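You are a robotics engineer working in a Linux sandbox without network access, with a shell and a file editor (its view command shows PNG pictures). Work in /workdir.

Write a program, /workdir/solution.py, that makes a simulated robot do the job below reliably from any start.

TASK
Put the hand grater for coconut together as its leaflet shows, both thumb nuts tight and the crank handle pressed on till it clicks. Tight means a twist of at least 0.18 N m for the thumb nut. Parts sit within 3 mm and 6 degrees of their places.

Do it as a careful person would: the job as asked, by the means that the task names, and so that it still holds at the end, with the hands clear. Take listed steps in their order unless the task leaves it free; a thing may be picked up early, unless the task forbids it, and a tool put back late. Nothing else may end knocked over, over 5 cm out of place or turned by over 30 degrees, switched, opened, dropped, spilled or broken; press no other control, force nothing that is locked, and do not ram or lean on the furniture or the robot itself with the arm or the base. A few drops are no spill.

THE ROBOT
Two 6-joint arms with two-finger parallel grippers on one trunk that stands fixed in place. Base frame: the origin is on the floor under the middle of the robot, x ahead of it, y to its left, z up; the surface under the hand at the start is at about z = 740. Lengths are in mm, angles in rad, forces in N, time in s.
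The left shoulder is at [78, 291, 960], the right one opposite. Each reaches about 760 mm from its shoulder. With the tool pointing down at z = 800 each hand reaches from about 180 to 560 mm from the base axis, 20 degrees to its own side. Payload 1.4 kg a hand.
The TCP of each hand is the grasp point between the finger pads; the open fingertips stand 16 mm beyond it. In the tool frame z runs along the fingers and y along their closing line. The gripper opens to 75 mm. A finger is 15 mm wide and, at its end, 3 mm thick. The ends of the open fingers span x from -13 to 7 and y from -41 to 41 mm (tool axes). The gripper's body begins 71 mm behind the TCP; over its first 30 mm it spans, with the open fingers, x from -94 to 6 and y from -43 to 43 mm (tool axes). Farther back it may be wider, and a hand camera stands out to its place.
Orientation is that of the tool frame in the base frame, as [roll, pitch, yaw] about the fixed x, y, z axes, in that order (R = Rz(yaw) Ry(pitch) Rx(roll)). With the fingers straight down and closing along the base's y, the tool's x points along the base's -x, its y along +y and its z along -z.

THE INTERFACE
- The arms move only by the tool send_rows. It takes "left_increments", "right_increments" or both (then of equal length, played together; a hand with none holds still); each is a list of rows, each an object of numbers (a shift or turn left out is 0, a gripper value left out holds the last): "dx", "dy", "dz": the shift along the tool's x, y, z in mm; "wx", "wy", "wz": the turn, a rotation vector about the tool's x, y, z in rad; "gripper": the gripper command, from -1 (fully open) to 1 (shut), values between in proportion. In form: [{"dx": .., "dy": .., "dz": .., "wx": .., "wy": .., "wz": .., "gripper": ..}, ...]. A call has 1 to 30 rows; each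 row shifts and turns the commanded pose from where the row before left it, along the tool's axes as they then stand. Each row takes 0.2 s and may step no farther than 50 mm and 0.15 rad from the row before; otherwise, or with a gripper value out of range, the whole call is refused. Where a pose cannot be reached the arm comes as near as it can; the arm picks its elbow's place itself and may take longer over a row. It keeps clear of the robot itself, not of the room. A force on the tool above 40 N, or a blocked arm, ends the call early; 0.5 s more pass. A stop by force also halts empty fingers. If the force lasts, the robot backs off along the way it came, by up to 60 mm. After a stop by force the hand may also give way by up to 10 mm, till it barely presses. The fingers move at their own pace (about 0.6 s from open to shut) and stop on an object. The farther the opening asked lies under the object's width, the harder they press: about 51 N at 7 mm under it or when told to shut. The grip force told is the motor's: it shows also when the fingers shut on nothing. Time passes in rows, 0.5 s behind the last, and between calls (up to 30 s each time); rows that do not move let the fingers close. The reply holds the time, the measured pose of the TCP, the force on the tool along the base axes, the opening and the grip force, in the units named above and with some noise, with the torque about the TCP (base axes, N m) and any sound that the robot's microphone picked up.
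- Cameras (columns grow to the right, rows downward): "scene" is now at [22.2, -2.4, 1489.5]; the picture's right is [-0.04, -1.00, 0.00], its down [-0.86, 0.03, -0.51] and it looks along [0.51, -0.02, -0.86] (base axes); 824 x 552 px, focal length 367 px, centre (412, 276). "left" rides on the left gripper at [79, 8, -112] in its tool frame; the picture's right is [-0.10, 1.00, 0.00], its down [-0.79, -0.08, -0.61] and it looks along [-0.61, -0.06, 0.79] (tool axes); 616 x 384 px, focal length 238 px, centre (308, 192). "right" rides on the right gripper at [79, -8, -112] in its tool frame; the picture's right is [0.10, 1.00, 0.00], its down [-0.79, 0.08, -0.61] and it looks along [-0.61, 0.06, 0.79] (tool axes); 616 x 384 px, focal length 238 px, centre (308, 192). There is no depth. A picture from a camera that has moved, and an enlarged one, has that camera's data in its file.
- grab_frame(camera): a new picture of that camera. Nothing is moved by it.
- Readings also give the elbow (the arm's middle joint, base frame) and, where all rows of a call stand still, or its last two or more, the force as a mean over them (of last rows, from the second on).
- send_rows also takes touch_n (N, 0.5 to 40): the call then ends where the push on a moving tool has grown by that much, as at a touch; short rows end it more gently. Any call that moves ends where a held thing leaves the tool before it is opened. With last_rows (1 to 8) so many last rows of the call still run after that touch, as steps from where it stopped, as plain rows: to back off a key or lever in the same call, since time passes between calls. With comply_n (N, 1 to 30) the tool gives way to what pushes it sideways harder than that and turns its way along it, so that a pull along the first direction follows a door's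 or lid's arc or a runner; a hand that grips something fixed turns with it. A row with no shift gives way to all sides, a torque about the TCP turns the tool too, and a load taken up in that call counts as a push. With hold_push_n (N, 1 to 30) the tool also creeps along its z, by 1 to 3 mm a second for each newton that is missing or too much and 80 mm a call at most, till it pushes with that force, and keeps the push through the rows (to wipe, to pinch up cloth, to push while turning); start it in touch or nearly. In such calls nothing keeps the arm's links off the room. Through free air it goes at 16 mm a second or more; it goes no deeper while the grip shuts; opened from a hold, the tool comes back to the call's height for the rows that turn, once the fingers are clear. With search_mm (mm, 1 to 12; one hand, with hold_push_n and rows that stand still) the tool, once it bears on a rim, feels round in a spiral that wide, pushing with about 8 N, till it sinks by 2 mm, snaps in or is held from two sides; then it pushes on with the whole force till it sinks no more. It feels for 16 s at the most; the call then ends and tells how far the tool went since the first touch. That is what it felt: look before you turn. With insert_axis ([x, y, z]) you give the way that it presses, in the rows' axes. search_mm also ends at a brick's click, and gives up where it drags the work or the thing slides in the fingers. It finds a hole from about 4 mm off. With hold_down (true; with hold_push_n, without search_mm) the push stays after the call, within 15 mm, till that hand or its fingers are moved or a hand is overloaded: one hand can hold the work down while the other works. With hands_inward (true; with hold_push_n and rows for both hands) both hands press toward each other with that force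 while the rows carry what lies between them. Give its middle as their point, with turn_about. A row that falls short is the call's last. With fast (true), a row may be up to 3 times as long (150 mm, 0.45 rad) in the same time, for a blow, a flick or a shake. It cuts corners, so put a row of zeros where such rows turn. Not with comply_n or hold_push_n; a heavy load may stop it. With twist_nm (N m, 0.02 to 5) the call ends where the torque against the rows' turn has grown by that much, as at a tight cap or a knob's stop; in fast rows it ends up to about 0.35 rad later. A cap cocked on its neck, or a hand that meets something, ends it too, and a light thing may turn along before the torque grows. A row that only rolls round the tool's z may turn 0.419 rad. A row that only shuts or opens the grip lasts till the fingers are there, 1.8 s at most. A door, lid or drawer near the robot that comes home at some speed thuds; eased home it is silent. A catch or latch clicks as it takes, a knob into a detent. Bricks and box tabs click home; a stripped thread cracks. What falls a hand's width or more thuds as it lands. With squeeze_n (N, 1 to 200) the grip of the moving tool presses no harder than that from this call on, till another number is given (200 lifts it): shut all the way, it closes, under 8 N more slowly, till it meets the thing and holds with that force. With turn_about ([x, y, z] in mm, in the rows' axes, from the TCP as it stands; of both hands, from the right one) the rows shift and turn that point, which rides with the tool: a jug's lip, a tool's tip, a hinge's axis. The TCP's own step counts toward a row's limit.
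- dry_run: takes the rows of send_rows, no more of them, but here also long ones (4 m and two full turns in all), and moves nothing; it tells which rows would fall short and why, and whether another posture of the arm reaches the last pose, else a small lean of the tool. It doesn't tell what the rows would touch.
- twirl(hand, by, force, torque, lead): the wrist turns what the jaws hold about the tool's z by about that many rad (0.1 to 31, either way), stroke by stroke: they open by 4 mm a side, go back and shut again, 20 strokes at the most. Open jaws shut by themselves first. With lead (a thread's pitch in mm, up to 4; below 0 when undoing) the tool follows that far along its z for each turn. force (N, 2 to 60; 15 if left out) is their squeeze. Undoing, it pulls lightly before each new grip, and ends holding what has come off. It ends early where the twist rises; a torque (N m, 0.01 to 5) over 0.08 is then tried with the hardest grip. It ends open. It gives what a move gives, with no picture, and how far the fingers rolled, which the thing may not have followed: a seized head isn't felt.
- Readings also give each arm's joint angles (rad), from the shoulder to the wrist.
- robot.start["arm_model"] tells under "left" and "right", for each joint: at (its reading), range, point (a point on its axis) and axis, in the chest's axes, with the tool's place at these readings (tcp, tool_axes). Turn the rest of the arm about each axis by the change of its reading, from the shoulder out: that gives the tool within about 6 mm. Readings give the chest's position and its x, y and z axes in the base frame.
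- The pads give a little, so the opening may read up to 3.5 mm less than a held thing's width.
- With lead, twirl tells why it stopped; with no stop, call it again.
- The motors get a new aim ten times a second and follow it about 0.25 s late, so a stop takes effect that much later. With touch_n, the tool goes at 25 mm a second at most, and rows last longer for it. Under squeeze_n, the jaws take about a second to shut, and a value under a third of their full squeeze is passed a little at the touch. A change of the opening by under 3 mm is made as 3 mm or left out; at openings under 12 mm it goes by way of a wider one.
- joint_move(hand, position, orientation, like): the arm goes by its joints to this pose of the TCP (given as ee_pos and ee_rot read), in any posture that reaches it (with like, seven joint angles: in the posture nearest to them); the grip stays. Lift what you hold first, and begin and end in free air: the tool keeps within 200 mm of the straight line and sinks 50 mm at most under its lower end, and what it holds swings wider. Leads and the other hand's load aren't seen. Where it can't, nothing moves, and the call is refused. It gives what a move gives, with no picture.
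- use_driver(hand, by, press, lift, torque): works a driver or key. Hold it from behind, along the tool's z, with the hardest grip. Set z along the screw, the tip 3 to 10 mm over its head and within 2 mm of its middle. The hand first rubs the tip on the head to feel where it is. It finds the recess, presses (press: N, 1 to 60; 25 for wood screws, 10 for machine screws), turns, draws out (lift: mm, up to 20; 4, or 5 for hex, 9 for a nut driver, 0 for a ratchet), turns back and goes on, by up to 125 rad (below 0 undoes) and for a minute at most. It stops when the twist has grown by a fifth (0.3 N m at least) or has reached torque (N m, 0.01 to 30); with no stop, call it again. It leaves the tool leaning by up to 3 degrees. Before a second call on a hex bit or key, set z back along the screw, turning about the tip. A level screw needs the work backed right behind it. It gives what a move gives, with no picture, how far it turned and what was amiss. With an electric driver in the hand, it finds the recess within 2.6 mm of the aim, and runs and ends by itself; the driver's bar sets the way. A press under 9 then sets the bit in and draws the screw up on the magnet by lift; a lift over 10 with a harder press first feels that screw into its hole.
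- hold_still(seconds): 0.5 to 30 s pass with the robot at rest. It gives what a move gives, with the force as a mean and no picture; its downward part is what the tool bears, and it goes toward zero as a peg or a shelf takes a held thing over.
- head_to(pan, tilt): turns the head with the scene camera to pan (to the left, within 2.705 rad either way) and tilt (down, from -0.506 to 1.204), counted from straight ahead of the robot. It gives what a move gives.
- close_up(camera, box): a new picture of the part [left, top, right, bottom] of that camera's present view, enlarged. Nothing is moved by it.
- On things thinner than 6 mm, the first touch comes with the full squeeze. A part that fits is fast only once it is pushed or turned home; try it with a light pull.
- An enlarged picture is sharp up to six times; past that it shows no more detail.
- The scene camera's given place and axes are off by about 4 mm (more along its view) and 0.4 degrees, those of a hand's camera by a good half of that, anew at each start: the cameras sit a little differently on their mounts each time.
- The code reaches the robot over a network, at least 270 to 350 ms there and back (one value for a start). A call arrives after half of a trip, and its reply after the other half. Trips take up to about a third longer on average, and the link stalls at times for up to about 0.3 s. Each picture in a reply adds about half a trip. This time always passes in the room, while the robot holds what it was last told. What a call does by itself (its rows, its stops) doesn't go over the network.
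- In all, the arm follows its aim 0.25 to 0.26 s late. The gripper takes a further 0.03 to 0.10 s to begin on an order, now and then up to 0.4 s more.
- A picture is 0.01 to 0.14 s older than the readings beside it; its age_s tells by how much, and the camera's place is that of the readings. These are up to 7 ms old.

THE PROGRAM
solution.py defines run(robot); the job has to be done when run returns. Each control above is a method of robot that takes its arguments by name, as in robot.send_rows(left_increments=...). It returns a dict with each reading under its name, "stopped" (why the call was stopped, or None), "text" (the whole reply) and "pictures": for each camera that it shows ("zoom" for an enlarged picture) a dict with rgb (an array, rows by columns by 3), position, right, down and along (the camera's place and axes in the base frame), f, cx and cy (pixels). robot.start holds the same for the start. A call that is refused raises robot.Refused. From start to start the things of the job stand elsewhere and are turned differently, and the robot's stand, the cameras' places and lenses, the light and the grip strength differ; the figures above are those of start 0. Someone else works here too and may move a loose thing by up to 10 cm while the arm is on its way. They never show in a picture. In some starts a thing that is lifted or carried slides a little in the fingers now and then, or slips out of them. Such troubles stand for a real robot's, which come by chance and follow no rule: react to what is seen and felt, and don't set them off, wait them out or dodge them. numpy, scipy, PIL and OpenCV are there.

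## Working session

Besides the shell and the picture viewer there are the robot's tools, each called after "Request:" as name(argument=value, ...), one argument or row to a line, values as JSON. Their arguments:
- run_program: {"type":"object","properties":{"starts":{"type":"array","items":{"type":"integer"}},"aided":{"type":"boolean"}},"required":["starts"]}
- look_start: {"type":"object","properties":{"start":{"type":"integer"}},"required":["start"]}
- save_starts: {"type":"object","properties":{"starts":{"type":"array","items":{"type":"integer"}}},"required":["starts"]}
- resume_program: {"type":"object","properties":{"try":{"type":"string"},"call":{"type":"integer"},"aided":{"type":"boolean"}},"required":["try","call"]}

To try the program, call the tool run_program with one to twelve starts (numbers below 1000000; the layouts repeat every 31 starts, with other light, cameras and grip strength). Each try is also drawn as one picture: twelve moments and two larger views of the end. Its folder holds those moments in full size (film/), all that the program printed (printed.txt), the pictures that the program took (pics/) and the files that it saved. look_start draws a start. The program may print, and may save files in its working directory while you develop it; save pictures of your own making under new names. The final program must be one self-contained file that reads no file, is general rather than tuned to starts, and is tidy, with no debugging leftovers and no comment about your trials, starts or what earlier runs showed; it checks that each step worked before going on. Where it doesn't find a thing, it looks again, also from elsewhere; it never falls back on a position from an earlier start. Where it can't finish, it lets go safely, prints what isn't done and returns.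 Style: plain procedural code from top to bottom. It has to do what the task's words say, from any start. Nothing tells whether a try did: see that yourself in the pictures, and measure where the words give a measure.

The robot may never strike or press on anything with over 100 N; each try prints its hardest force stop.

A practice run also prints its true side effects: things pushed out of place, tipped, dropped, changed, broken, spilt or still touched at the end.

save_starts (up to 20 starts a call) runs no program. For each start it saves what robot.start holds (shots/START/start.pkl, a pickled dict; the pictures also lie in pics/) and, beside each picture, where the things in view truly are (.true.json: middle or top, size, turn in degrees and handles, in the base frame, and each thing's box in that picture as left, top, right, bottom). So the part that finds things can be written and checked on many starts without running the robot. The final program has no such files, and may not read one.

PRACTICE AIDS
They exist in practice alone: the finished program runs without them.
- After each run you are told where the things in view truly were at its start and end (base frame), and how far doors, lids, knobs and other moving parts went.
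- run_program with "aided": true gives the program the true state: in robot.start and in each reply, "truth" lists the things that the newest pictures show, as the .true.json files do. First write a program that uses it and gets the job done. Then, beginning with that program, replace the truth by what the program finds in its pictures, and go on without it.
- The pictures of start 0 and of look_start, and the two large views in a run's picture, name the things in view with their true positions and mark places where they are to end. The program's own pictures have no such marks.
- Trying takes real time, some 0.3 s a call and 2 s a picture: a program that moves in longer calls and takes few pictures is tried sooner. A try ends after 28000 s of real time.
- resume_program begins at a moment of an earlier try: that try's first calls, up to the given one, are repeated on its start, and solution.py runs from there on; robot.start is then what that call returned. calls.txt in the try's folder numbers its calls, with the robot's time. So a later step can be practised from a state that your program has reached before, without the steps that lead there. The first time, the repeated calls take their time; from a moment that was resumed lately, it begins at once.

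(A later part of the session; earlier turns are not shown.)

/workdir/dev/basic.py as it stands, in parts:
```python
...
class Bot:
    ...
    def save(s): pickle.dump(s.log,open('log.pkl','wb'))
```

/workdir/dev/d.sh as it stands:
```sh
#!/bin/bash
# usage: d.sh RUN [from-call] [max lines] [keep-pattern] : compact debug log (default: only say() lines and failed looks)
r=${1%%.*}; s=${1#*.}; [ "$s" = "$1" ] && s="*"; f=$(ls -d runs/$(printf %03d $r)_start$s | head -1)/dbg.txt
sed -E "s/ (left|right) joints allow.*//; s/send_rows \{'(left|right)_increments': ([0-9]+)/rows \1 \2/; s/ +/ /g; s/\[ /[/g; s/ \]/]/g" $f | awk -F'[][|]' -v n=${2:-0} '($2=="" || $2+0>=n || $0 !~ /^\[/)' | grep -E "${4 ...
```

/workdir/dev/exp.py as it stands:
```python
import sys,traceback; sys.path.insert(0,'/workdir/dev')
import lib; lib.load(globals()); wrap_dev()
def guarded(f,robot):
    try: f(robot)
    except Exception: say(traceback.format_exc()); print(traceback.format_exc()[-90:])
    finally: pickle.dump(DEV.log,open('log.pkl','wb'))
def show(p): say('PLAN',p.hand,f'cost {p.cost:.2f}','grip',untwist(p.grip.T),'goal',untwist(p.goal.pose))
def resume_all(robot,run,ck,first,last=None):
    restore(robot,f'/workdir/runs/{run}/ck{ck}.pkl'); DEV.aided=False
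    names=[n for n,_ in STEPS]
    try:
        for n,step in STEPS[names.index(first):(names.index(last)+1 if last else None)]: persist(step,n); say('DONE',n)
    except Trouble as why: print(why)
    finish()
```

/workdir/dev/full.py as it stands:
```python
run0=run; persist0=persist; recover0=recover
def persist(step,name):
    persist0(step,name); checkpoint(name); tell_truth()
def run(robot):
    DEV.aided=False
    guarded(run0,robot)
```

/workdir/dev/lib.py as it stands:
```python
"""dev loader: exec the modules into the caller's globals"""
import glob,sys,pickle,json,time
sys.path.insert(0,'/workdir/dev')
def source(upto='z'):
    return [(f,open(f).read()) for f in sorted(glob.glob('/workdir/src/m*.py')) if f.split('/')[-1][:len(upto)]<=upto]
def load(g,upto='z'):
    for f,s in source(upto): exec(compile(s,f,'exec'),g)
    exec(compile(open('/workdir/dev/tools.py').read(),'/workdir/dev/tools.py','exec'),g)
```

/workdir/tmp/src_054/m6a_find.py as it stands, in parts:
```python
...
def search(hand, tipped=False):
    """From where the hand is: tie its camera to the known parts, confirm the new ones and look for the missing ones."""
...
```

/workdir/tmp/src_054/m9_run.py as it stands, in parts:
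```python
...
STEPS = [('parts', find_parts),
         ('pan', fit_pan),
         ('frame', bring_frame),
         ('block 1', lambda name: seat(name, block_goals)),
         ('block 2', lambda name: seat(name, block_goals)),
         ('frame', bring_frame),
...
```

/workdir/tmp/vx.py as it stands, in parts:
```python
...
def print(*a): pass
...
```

View /workdir/tmp/a.png

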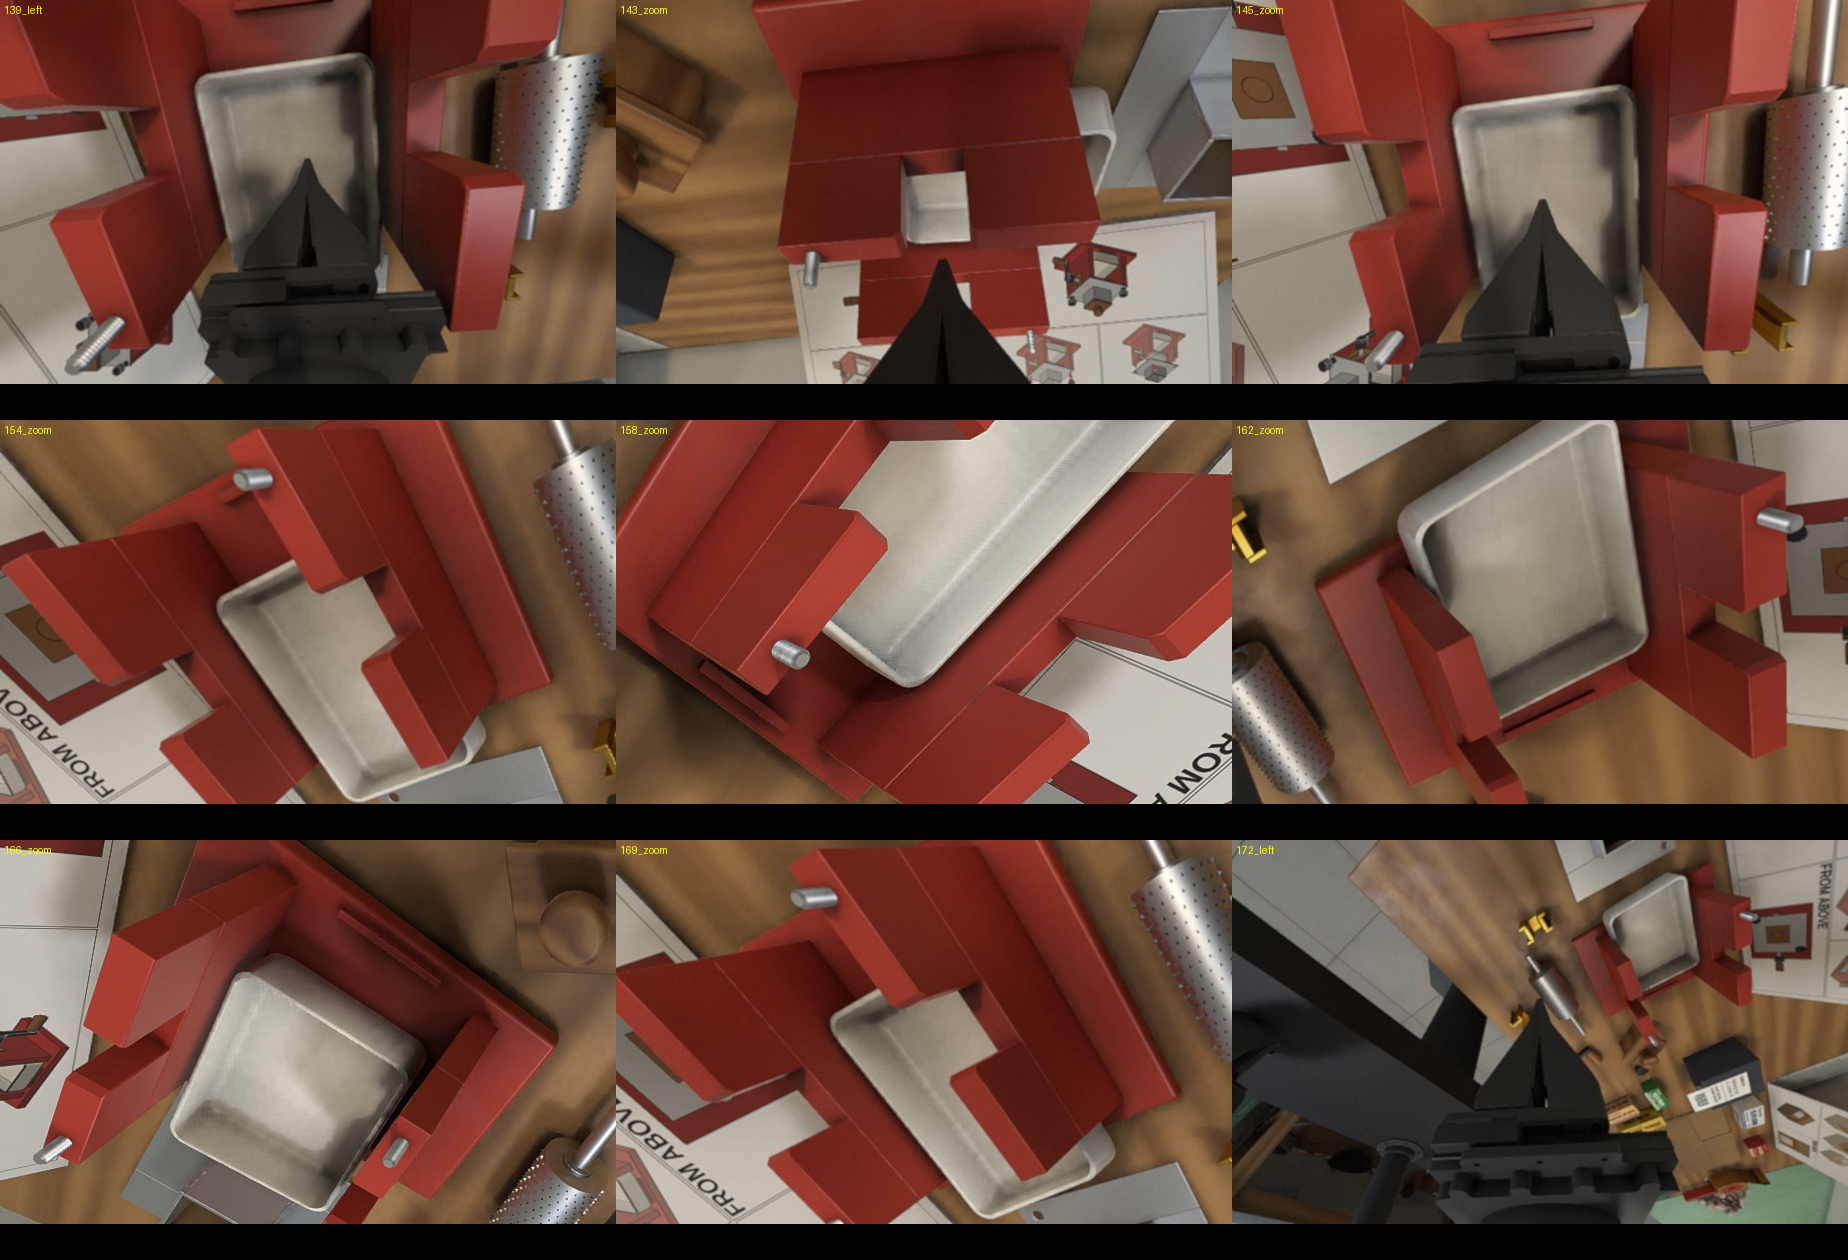

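```bash
cd /workdir; cat > dev/sheet.py <<'E'
"""python dev/sheet.py RUN.START from to [step] [cols] -> tmp/a.png : the program's pictures numbered from..to"""
import sys,glob,os
from PIL import Image, ImageDraw
r,s=sys.argv[1].split('.'); d=f'/workdir/runs/{int(r):03d}_start{s}/pics'
a,b=int(sys.argv[2]),int(sys.argv[3]); st=int(sys.argv[4]) if sys.argv[4:] else 1; c=int(sys.argv[5]) if sys.argv[5:] else 4
fs=sorted((int(os.path.basename(f).split('_')[0]),f) for f in glob.glob(d+'/*.png'))
fs=[f for n,f in fs if a<=n<=b][::st]; w=1600//c; h=w*384//616
W=Image.new('RGB',(w*c,h*((len(fs)+c-1)//c)))
for i,f in enumerate(fs):
    im=Image.open(f).convert('RGB'); im.thumbnail((w,h)); ImageDraw.Draw(im).text((4,4),os.path.basename(f),fill=(255,255,0)); W.paste(im,(i%c*w,i//c*h))
W.save('/workdir/tmp/a.png')
E
python dev/sheet.py 54.157 101 139; grep -n -A22 "^def leeway\|^def was_seen" src/m5_motion.py | head -50
```

```text
254:def leeway(name):
255-    """How a part may have shifted unnoticed."""
256-    on = now.parts[name].on
257-    if on == 'table':
258-        return [flat_spread(where(name), 4, .06)]
259-    if on in HANDS:
260-        return [grip_spread(relative(name), 1.5, .04), grip_spread(relative(name), 5, .15)]
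261-    if name == 'pan':
262-        return [flat_spread(where(name), 1.5, .02) if now.pan_is_flat else spread((2.5, 2.5, .7), (.025, .01, .03))]
263-    return [spread(2.5, .03)]
264-
265-
266-def fitted(name):
267-    return bool(now.fits.get(name) and now.fits[name].good)
268-
269-
270:def was_seen(name):
271-    """Whether the last look found a part. The hopper, once it is over the frame, hides it and stands for it."""
272-    return fitted(name) or name == 'frame' and fitted('hopper') and now.parts['hopper'].on != 'table'
273-
274-
275-def look(hand, *names, at=None):
276-    """Measure the named parts, and the others in view with them. Tells whether all named ones were found."""
277-    if at is None and names:
278-        at = np.concatenate([apply(where(n), now.parts[n].shape.corners) for n in names])
279-    view = photo(hand, at)
280-    order = sorted(now.parts, key=lambda n: (n != 'frame', -np.ptp(now.parts[n].shape.corners, axis=0).prod()))
281-    if held_by(hand):
282-        doubt_more(held_by(hand), grip_spread(relative(held_by(hand)), .15, .004))
283-    now.fits = {n: measure(view, n, leeway(n) if n in names else ()) for n in order if now.parts[n].on != other(hand)}
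284-    now.view = view
285-    return all(map(was_seen, names))
286-
287-
288-def must_see(hand, *names, at=None):
289-    if not look(hand, *names, at=at):
290-        now.lost |= {n for n in names if not was_seen(n)}
291-        now.lenience = min(now.lenience + .02, .1)
292-        raise Trouble(f"the {hand} camera does not find the {' and '.join(now.lost)}")
```

View /workdir/tmp/a.png

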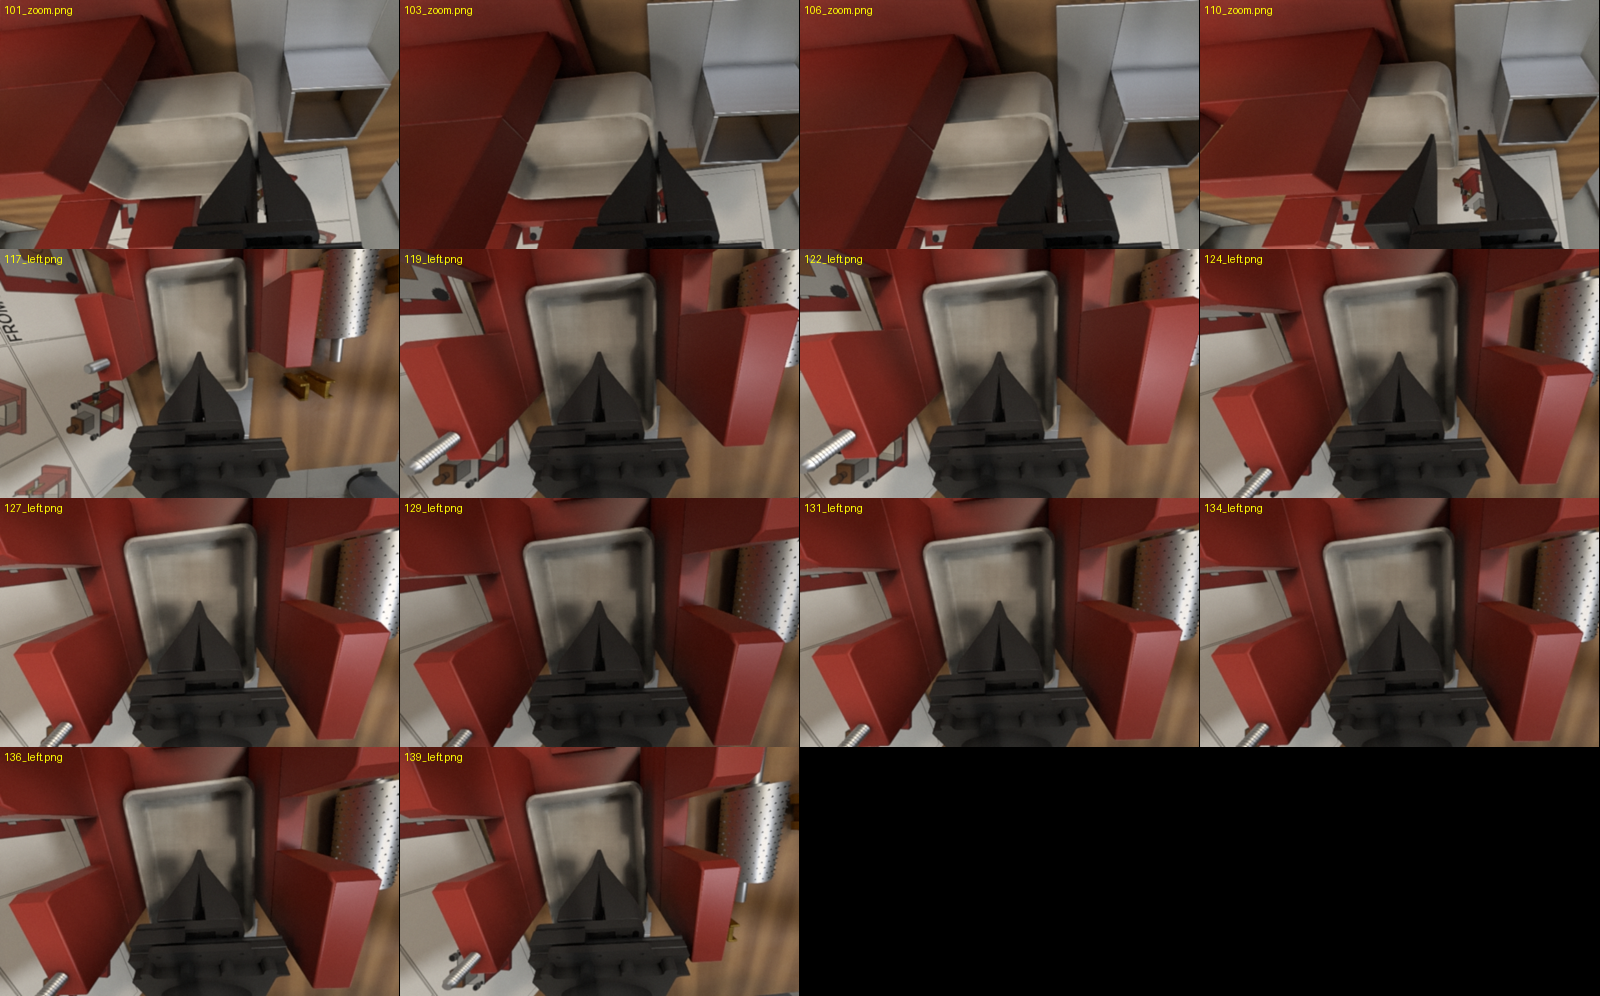

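```bash
cd /workdir; cat > solution.py <<'E'
exec(open('/workdir/dev/exp.py').read())
exec(open('/workdir/dev/full.py').read())
del STEPS[2:]
def recover(afresh): raise SystemError('stop')
E
```

```text
(no output)
```

Request:
run_program(
  starts=[157],
  aided=false,
)

```text
start 157: the program crashed; ended at 0 s after 0 calls; force stops 0; side effects: none; picture: runs/055_start157/film.png
truly, at the start (base frame, mm): grater frame middle [545.0, 35.0, 812.0], turned 175.0 degrees; catch pan middle [365.0, 284.0, 758.0], turned -172.0 degrees; bearing block middle [422.0, 175.0, 762.0], turned 88.0 degrees; bearing block middle [312.0, 57.0, 762.0], turned 11.0 degrees; pinned roller middle [388.0, 56.0, 763.0], turned 180.0 degrees; feed hopper middle [563.0, 221.0, 765.0], turned -98.0 degrees; wooden pusher middle [465.0, -124.0, 781.0], turned 35.0 degrees; crank handle middle [340.0, -107.0, 753.0], turned 11.0 degrees; thumb nut middle [314.0, -34.0, 754.0], turned -9.0 degrees; thumb nut middle [442.0, -204.0, 754.0], turned -147.0 degrees; coconut milk brick middle [343.0, -320.0, 758.0], turned 2.0 degrees; pandan paste box middle [438.0, -315.0, 757.0], turned -87.0 degrees; shipping label middle [553.0, -310.0, 815.0], turned -90.0 degrees; flour box middle [363.0, -410.0, 760.0], turned 0.0 degrees
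truly, at the end (base frame, mm): grater frame middle [545.0, 35.0, 812.0], turned 175.0 degrees; catch pan middle [365.0, 284.0, 758.0], turned -172.0 degrees; bearing block middle [422.0, 175.0, 762.0], turned 88.0 degrees; bearing block middle [312.0, 57.0, 762.0], turned 11.0 degrees; pinned roller middle [388.0, 56.0, 763.0], turned 180.0 degrees; feed hopper middle [563.0, 221.0, 765.0], turned -98.0 degrees; wooden pusher middle [465.0, -124.0, 781.0], turned 35.0 degrees; crank handle middle [340.0, -107.0, 753.0], turned 11.0 degrees; thumb nut middle [314.0, -34.0, 754.0], turned -9.0 degrees; thumb nut middle [442.0, -204.0, 754.0], turned -147.0 degrees; coconut milk brick middle [343.0, -320.0, 758.0], turned 2.0 degrees; pandan paste box middle [438.0, -315.0, 757.0], turned -87.0 degrees; shipping label middle [553.0, -310.0, 815.0], turned -90.0 degrees; flour box middle [363.0, -410.0, 760.0], turned 0.0 degrees
Traceback (most recent call last):
  File "solution.py", line 1, in <module>
    exec(open('/workdir/dev/exp.py').read())
    ~~~~^^^^^^^^^^^^^^^^^^^^^^^^^^^^^^^^^^^^
  File "<string>", line 2, in <module>
  File "/workdir/dev/lib.py", line 8, in load
    exec(compile(open('/workdir/dev/tools.py').read(),'/workdir/dev/tools.py','exec'),g)
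    ~~~~^^^^^^^^^^^^^^^^^^^^^^^^^^^^^^^^^^^^^^^^^^^^^^^^^^^^^^^^^^^^^^^^^^^^^^^^^^^^^^^^
  File "/workdir/dev/tools.py", line 2, in <module>
    from sheet import sheet
  File "/workdir/dev/sheet.py", line 4, in <module>
    r,s=sys.argv[1].split('.'); d=f'/workdir/runs/{int(r):03d}_start{s}/pics'
        ~~~~~~~~^^^
IndexError: list index out of range
```

```bash
cd /workdir; mv dev/sheet.py dev/pics.py; sed -i 's#dev/sheet.py#dev/pics.py#' dev/pics.py; grep -n "sheet(" -r dev tmp/*.py | cut -c1-170 | head; cat dev/tools.py | head -80
```

```text
dev/ovs.py:4:sheet([cv2.imread(f'{run}/ov/{k:04d}.jpg')[...,::-1] for k in w],'/workdir/tmp/a.png',3 if len(w)>4 else 2,w)
dev/ov1.py:14:sheet(ims,'/workdir/tmp/a.png',min(2,len(ims)))
tmp/f8.py:12:sheet(ims,'tmp/a.png',3,lab)
tmp/l1.py:21:sheet(ims,'tmp/a.png',4)
tmp/s1.py:5:sheet([ims[lab.index(k)] for k in w],sys.argv[1],3,w)
tmp/s2.py:5:sheet(ims,'/workdir/tmp/a.png',3,[e['hand'][0]+str(e['view']) for e in E])
tmp/t7.py:9:sheet(ims,'tmp/a.png',2)
tmp/z1.py:14:sheet(ims,'tmp/a.png',2,scale=.8)
tmp/z6.py:14:sheet(ims,'tmp/a.png',2)
tmp/z7.py:20:  sheet(ims,'tmp/a.png',4)
import pickle,json,time,os
from sheet import sheet
np.set_printoptions(precision=2,suppress=True,linewidth=200)
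TRUE_NAMES={'grater frame':'frame','catch pan':'pan','bearing block':'block','pinned roller':'roller','feed hopper':'hopper','wooden pusher':'pusher','crank handle':'crank','thumb nut':'nut'}
def truth_poses(things):
    out={};cnt={}
    for t in things:
        k=TRUE_NAMES.get(t['name'])
        if not k or 'centre' not in t: continue
        n=k
        if k in('block','nut'): cnt[k]=cnt.get(k,0)+1; n=f'{k} {cnt[k]}'
        x,y,z=t['centre']; a=t['yaw']*DEG
        if k=='roller': T=pose((x,y,763),(0,0,a+np.pi/2))@pose((-15,0,0))
        elif k=='crank': T=pose((x,y,753.5),(0,0,a-np.pi/2))@pose(w=(88*DEG,0,0))@pose((-34.5,0,27))
        else: T=pose((x,y,740),(0,0,a))
        out[n]=T
    return out
def overlay(view,names=None,scale=1,poses=None):
    im=cv2.resize(view.rgb,None,fx=scale,fy=scale,interpolation=cv2.INTER_CUBIC).copy()
    for n in names or now.parts:
        T=poses[n] if poses else inv(camera(view.hand))@where(n)
        p=edge_points(view,SHAPES[kind_of(n)],T,covers_in(view,n),spacing=3/scale)
        for x,y in (p.u+.5)*scale-.5: im[int(round(y)),int(round(x))]=(0,255,255)
    return im

def say(*a):
    open('dbg.txt','a').write(f"[{DEV.n}|{now.reply.get('time',0) if hasattr(now,'reply') else 0:.0f}] "+' '.join(str(x) for x in a)+'\n')
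DEV=Bag(n=0,log=[],views=0,aided=True)
def brief(r,h):
    return f"pos {np.array(r[h+'_ee_pos'])} F {np.array(r[h+'_ft_force'])} M {np.array(r[h+'_torque'])} w {r[h+'_gripper_width']} g {r[h+'_grasp_force']}"
def wrap_dev():
    g=globals(); call0=g['call']; look0=g['look']
    def call_(name,**a):
        try: r=call0(name,**a)
        except Trouble as e: say('REFUSED',e); raise
        finally: DEV.n+=1
        hs=[h for h in HANDS if h+'_increments' in a or a.get('hand')==h]
        if name not in('grab_frame','close_up'):
            extra=[l for l in r['text'].split('\n') if not any(l.startswith(k) for k in ('left_','right_','time','chest','head'))]
            say(name,{k:(len(v) if k.endswith('increments') else v) for k,v in a.items()},*[brief(r,h) for h in hs if h+'_ee_pos' in r],'STOP '+r['stopped'] if r.get('stopped') else '',*extra)
        if r.get('truth') and DEV.aided and hasattr(now,'ground'): ground_from_truth(r['truth'],True)
        DEV.log.append(dict(n=DEV.n,name=name,args=a,reply={k:v for k,v in r.items() if k!='pictures'}))
        return r
    def look_(hand,*names,**k):
        C0=tool(hand); t=time.time(); ok=look0(hand,*names,**k); d=gap(C0,tool(hand))
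        say(f'look {hand} {names} ok={bool(ok)} f={now.view.f:.0f} {time.time()-t:.1f}s corr {d[0]:.1f}mm {d[1]/DEG:.2f}deg',*[f"{n[:3]}{n[-1] if ' ' in n else ''} {len(f.points.u)}/{f.quality*100:.0f}/{f.painted*100:.0f}/{f.surprise:.1f}"+('' if f.good else '!') for n,f in now.fits.items() if f])
        keep_view(now.view)
        return ok
    g['call']=call_; g['look']=look_
def keep_view(v):
    os.makedirs('ov',exist_ok=True); cv2.imwrite(f'ov/{DEV.n:04d}.jpg',overlay(v)[...,::-1],[1,90])
    pickle.dump(dict(hand=v.hand,rgb=v.rgb,f=v.f,centre=v.centre,read=now.read[v.hand],opening=opening_of(v.hand),C=camera(v.hand),mount=mount(v.hand),parts={n:(p.on,where(n)) for n,p in now.parts.items()},
        good={n:bool(f and f.good) for n,f in getattr(now,'fits',{}).items()}),open(f'ov/{DEV.n:04d}.pkl','wb'))
def checkpoint(tag=''):
    d={k:v for k,v in vars(now).items() if k not in('robot','view','fits','reply')}
    d['parts']={n:{k:v for k,v in vars(p).items() if k!='shape'} for n,p in now.parts.items()}
    d['reply']={k:v for k,v in now.reply.items() if k not in('pictures',)}
    pickle.dump((d,DEV.n),open(f'ck{DEV.n}.pkl','wb')); say('CHECKPOINT',DEV.n,tag)
def restore(robot,path):
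    d,DEV.n=pickle.load(open(path,'rb')); now.picked_at={}; now.lifted_to={}; now.bare_sag={}; now.daring=now.lenience=0.; now.pan_is_home=now.pan_is_flat=False; vars(now).update(d); now.robot=robot
    for l in now.lens.values(): l.size=l.centre*2
    now.parts={n:Bag(shape=SHAPES[kind_of(n)],**p) for n,p in d['parts'].items()}
    if 'left_ee_pos' in robot.start: now.reply=robot.start; now.read={h:read_pose(robot.start,h) for h in HANDS}
def from_truth(things):
    for n,T in truth_poses(things).items(): note(n,'table',T,flat_spread(T,1,.015) if n not in('crank','roller') else spread(2,.05))
def rel(n,on='frame'):
    d=untwist(inv(where(on))@where(n)); return np.r_[d[:3],d[3:]/DEG]
def err(h,T):
    S=tool(h); return np.r_[S[:3,3]-T[:3,3],rotvec(S[:3,:3]@T[:3,:3].T)/DEG]

def ground_from_truth(things,keep=False):
    g=now.ground if keep else np.full(CELLS,TABLE); X,Y=np.meshgrid(*[CORNER[i]+CELL*(np.arange(CELLS[i])+.5) for i in (0,1)],indexing='ij')
    for t in things:
        if t['name'] in TRUE_NAMES or 'size' not in t or 'centre' not in t or t['foot_top_z'][0]<700: continue
        a=t['yaw']*DEG; dx,dy=X-t['centre'][0],Y-t['centre'][1]; u,v=dx*np.cos(a)+dy*np.sin(a),-dx*np.sin(a)+dy*np.cos(a)
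        m=(np.abs(u)<t['size'][0]/2+10)&(np.abs(v)<t['size'][1]/2+10); g[m]=np.maximum(g[m],t['foot_top_z'][1])
    now.ground=g
    if not keep: crude_table()
def aided_begin(robot):
    begin(robot); things=robot.start['truth']; from_truth(things); ground_from_truth(things)
```

```bash
cd /workdir; cat > dev/sheet.py <<'E'
import numpy as np
from PIL import Image, ImageDraw
def sheet(ims,path,cols=3,labels=None,scale=1):
    ims=[Image.fromarray(np.ascontiguousarray(i)) for i in ims]
    ims=[i.resize((int(i.width*scale),int(i.height*scale))) for i in ims] if scale!=1 else ims
    w,h=max(i.width for i in ims),max(i.height for i in ims)
    W=Image.new('RGB',(w*cols,h*((len(ims)+cols-1)//cols)))
    for k,i in enumerate(ims):
        if labels: ImageDraw.Draw(i).text((4,4),str(labels[k]),fill=(255,255,0))
        W.paste(i,(k%cols*w,k//cols*h))
    W.save(path)
E
rm -rf dev/__pycache__; python -c "exec(open('/workdir/solution.py').read()); print(len(STEPS))"
```

```text
2
```

Request:
run_program(
  starts=[157],
  aided=false,
)

```text
start 157: the program ran to its end; ended at 227 s after 137 calls; force stops 0; side effects: none; picture: runs/056_start157/film.png
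truly, at the start (base frame, mm): grater frame middle [545.0, 35.0, 812.0], turned 175.0 degrees; catch pan middle [365.0, 284.0, 758.0], turned -172.0 degrees; bearing block middle [422.0, 175.0, 762.0], turned 88.0 degrees; bearing block middle [312.0, 57.0, 762.0], turned 11.0 degrees; pinned roller middle [388.0, 56.0, 763.0], turned 180.0 degrees; feed hopper middle [563.0, 221.0, 765.0], turned -98.0 degrees; wooden pusher middle [465.0, -124.0, 781.0], turned 35.0 degrees; crank handle middle [340.0, -107.0, 753.0], turned 11.0 degrees; thumb nut middle [314.0, -34.0, 754.0], turned -9.0 degrees; thumb nut middle [442.0, -204.0, 754.0], turned -147.0 degrees; coconut milk brick middle [343.0, -320.0, 758.0], turned 2.0 degrees; pandan paste box middle [438.0, -315.0, 757.0], turned -87.0 degrees; shipping label middle [553.0, -310.0, 815.0], turned -90.0 degrees; flour box middle [363.0, -410.0, 760.0], turned 0.0 degrees
truly, at the end (base frame, mm): grater frame middle [545.0, 35.0, 812.0], turned 175.0 degrees; catch pan middle [546.0, 54.0, 779.0], turned 176.0 degrees; bearing block middle [422.0, 175.0, 762.0], turned 88.0 degrees; bearing block middle [312.0, 57.0, 762.0], turned 11.0 degrees; pinned roller middle [388.0, 56.0, 763.0], turned 180.0 degrees; feed hopper middle [563.0, 221.0, 765.0], turned -98.0 degrees; wooden pusher middle [465.0, -124.0, 781.0], turned 35.0 degrees; crank handle middle [340.0, -107.0, 753.0], turned 11.0 degrees; thumb nut middle [314.0, -34.0, 754.0], turned -9.0 degrees; thumb nut middle [442.0, -204.0, 754.0], turned -147.0 degrees; flour box middle [363.0, -410.0, 760.0], turned 0.0 degrees; brown carton left bottom flap middle [343.0, -565.0, 749.0], turned to 0.0 degrees (shut 90.0, open 0.0); coconut milk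 brick middle [343.0, -320.0, 758.0], turned 2.0 degrees; brown carton front bottom flap middle [339.0, -600.0, 742.0], turned to 0.0 degrees (shut 90.0, open 0.0); brown carton left wall middle [433.0, -565.0, 749.0], turned to 2.0 degrees (shut 90.0, open 0.0); pandan paste box middle [438.0, -315.0, 757.0], turned -87.0 degrees
truly, parts that move: brown carton left bottom flap turns from 90 (shut) to 0 (open) degrees: 0 at the start, 0 to 0 on the way, 0 at the end; brown carton front bottom flap turns from 90 (shut) to 0 (open) degrees: 0 at the start, 0 to 0 on the way, 0 at the end; brown carton left wall turns from 90 (shut) to 0 (open) degrees: 2 at the start, 2 to 2 on the way, 2 at the end
pan: the left camera does not find the pan
stop
Not done: pan
```

```bash
cd /workdir; dev/d.sh 56.157 86 60 'look|pan|nudge' | cut -c1-200
```

```text
[86|127] look left ('pan', 'frame') ok=True f=306 1.2s corr 0.7mm 0.21deg fra 285/72/99/0.8 hop 415/73/92/2.2 pan 227/75/98/0.6
[88|131] look left ('pan', 'frame') ok=True f=306 1.7s corr 0.6mm 0.11deg fra 275/72/100/0.6 hop 467/74/96/1.6 pan 213/76/97/0.4
[92|136] look left ('pan', 'frame') ok=True f=306 1.3s corr 0.3mm 0.09deg fra 417/72/100/0.8 hop 518/75/93/1.0 pan 217/72/99/1.4
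[92|136] nudge left 1.2533102391569697 [0. 3.59 20.77 2.03 -2.03 0.36]
[97|146] look left ('pan', 'frame') ok=True f=238 1.7s corr 1.6mm 0.48deg fra 410/78/100/1.2 hop 17/85/100/0.2 pan 267/68/94/1.5 rol 103/73/65/0.5 blo1 52/83/100/0.5 blo2 188/73/86/0.8
[99|150] look left ('pan', 'frame') ok=True f=238 1.5s corr 0.9mm 0.08deg fra 502/72/97/0.7 pan 293/67/87/1.0 rol 54/78/43/0.5
[99|150] pan before [-1.56 49.94 21.64 3.16 -0.11 -0.15]
[101|154] look left ('pan', 'frame') ok=True f=238 1.9s corr 1.4mm 0.22deg fra 444/72/98/1.2 pan 303/73/99/2.5 rol 35/83/14/0.9 blo2 13/86/8/0.3!
[101|154] pan [-0.83 50.36 22.36 0.01 -0.19 0.72] friction 1.0 tip [-0.15 4.92 23.94]
[103|159] look left ('pan', 'frame') ok=False f=238 1.4s corr 1.8mm 0.09deg fra 491/71/95/1.5 pan 250/57/78/1.4! rol 73/81/45/0.7
[103|159] pan [-0.66 3. 18. -0. -0. 0.72] friction 0.4 tip [0.62 32.58 27.93]
[105|162] look left ('pan', 'frame') ok=False f=238 1.5s corr 0.6mm 0.07deg fra 493/71/95/0.7 pan 247/56/78/3.5! rol 74/82/45/0.7
[105|162] pan [-0.28 3. 18. 0. 0. 0.72] friction 1.0 tip [0.4 32.29 27.89]
[107|166] look left ('pan', 'frame') ok=True f=238 1.4s corr 0.7mm 0.09deg fra 486/72/94/1.1 pan 186/62/53/3.5 rol 75/82/43/0.7
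[107|166] pan [5.47 1.87 16.12 -0.21 0.35 0.05] friction 1.3 tip [-5.67 32.14 30.09]
[109|169] look left ('pan', 'frame') ok=False f=238 3.3s corr 0.9mm 0.19deg fra 487/72/94/1.3 pan 248/54/75/2.2! rol 86/82/51/0.5
[109|169] pan [0.51 1.38 18. -0. -0. 0.05] friction 1.6 tip [-4.59 32.14 28.06]
[111|173] look left ('pan', 'frame') ok=False f=238 2.2s corr 0.4mm 0.16deg fra 475/72/95/0.6 pan 253/53/69/1.9! rol 90/83/53/0.4
[111|173] pan [-0.16 -1.61 18. -0. -0. 0.05] friction 1.2 tip [-4.99 32.3 27.64]
[113|177] look left ('pan', 'frame') ok=True f=238 1.5s corr 3.7mm 0.41deg fra 480/71/94/4.0 pan 254/58/67/3.0 rol 89/83/53/0.7
[113|177] pan [-1.98 4.98 18.99 2.88 -0.11 2.03] friction 0.6 tip [-1.96 28.78 25.]
[115|181] look left ('pan', 'frame') ok=True f=238 1.6s corr 3.2mm 0.30deg fra 409/69/98/2.2 pan 262/59/62/2.7 rol 41/85/44/1.0
[115|181] pan [0.37 1.49 18.32 3.32 0.06 2.29] friction 0.6 tip [-1.61 24.57 24.68]
[117|185] look left ('pan', 'frame') ok=True f=238 2.2s corr 0.3mm 0.05deg fra 389/71/100/0.6 pan 288/60/54/2.4 rol 44/85/52/0.7
[117|185] pan [0.4 -1.98 17.91 3.47 0.02 2.14] friction 0.6 tip [-1.93 20.35 24.71]
[119|188] look left ('pan', 'frame') ok=False f=238 1.7s corr 0.2mm 0.03deg fra 395/70/100/0.3 pan 323/53/49/1.0! rol 53/82/66/0.5
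[119|188] pan [0.23 -3. 18. 0. -0. 2.14] friction 0.6 tip [-2.19 14.77 25.62]
[121|192] look left ('pan', 'frame') ok=True f=238 1.6s corr 2.9mm 0.35deg fra 410/71/100/2.7 pan 320/59/48/2.5 rol 48/83/60/0.4
[121|192] pan [-0.01 -1.57 18.2 2.98 -0.28 1.7] friction 1.0 tip [-2.44 16.8 24.77]
[123|196] look left ('pan', 'frame') ok=False f=238 2.4s corr 3.0mm 0.39deg fra 434/71/100/2.8 pan 327/55/47/1.5! rol 57/80/68/0.6
[123|196] pan [-0.94 -3. 18. -0. -0. 1.69] friction 1.0 tip [-1.49 13.62 25.61]
[125|200] look left ('pan', 'frame') ok=True f=238 1.7s corr 3.1mm 0.35deg fra 413/70/100/3.3 pan 324/58/43/2.2 rol 50/83/64/0.6
[128|204] look left ('pan', 'frame') ok=False f=238 1.4s corr 1.1mm 0.22deg fra 439/72/100/0.9 pan 315/54/48/1.3! rol 87/70/78/0.4 blo1 37/77/97/0.5
[128|204] pan after [0.01 -0.02 18.1 0.01 -0.01 0.41]
[131|211] look left ('pan', 'frame') ok=True f=390 1.7s corr 2.2mm 0.44deg fra 537/80/97/0.9 hop 291/72/98/1.2 pan 31/75/100/1.3 pus 137/73/100/1.4
[131|211] pan from above [3.12 0. 18. 0. 0. -0.11] eye [-203.72 9.64 222.06]
[131|211] nudge left 1.252043993842828 [0. 3.59 20.77 2.03 -2.03 0.36]
[133|218] look left ('pan', 'frame') ok=False f=238 1.4s corr 3.1mm 0.46deg fra 530/73/93/1.1 pan 285/54/54/2.2! rol 187/72/67/0.5 blo1 76/82/100/0.2 blo2 66/76/91/0.6
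[133|218] TROUBLE pan the left camera does not find the pan 
```

```bash
cd /workdir; python - <<'E'
import re,glob,numpy as np
v=[]
for f in glob.glob('runs/05[12]_*/dbg.txt'):
    on=False
    for l in open(f):
        if ' nudge ' in l: on=True
        if 'DONE' in l: on=False
        m=re.search(r"look \w+ \('pan', 'frame'\).* pan (\d+)/(\d+)/(\d+)/([\d.]+)(!?)",l)
        if on and m: v.append((int(m[1]),int(m[2]),int(m[3]),m[5]=='!',f[5:17]))
a=np.array([x[:4] for x in v],float); print(len(a),a[:,3].sum())
for k in range(3): print(np.percentile(a[:,k],[0,1,5,25,50]))
print(np.percentile(a[:,1]*a[:,2]/100,[0,1,2,5,25,50]))
print([x for x in v if x[2]<80 or x[3]][:30])
E
cat tmp/st.py
```

```text
342 0.0
[ 30.   194.82 207.05 262.5  302.  ]
[55. 59. 62. 66. 69.]
[61.   69.82 79.   90.   93.  ]
[40.26   43.5426 49.7982 52.024  59.4    64.    ]
[(297, 67, 79, False, '051_start20/'), (273, 72, 78, False, '051_start20/'), (350, 66, 61, False, '051_start21/'), (300, 76, 77, False, '051_start21/'), (266, 62, 77, False, '051_start21/'), (298, 79, 71, False, '052_start132'), (259, 67, 77, False, '052_start132'), (307, 75, 77, False, '051_start24/'), (276, 73, 79, False, '051_start24/'), (194, 67, 75, False, '052_start136'), (251, 70, 79, False, '051_start23/'), (286, 65, 62, False, '051_start22/'), (318, 61, 76, False, '052_start120'), (285, 62, 69, False, '052_start120'), (284, 60, 68, False, '052_start120'), (297, 65, 79, False, '051_start30/'), (297, 67, 79, False, '051_start30/'), (321, 62, 72, False, '051_start27/'), (387, 77, 71, False, '052_start130'), (281, 79, 79, False, '052_start126')]
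exec(open('/workdir/dev/dims.py').read())
def say(*a): print(*a)
def state(rs,n):
    """checkpoint before call n, with the parts as in view n"""
    r_,_,s_=rs.partition("."); run=glob.glob(f"/workdir/runs/{int(r_):03d}_start{s_}")[0]
    ck=max(int(f.split('/ck')[1][:-4]) for f in glob.glob(run+'/ck*.pkl') if int(f.split('/ck')[1][:-4])<=n)
    restore(Bag(start={}),f'{run}/ck{ck}.pkl'); v=load_view(f'{run}/ov/{n:04d}.pkl')
    L=[e for e in pickle.load(open(run+'/log.pkl','rb')) if e['n']<=n and 'left_ee_pos' in e['reply']]
    now.reply=L[-1]['reply']; now.read={h:read_pose(now.reply,h) for h in HANDS}
    now.parts={}
    for name,(on,W) in sorted(v.parts.items(),key=lambda kv:kv[0]!='frame'):
        note(name,on,inv(where(on))@W,spread(.5,.005))
    return v
```

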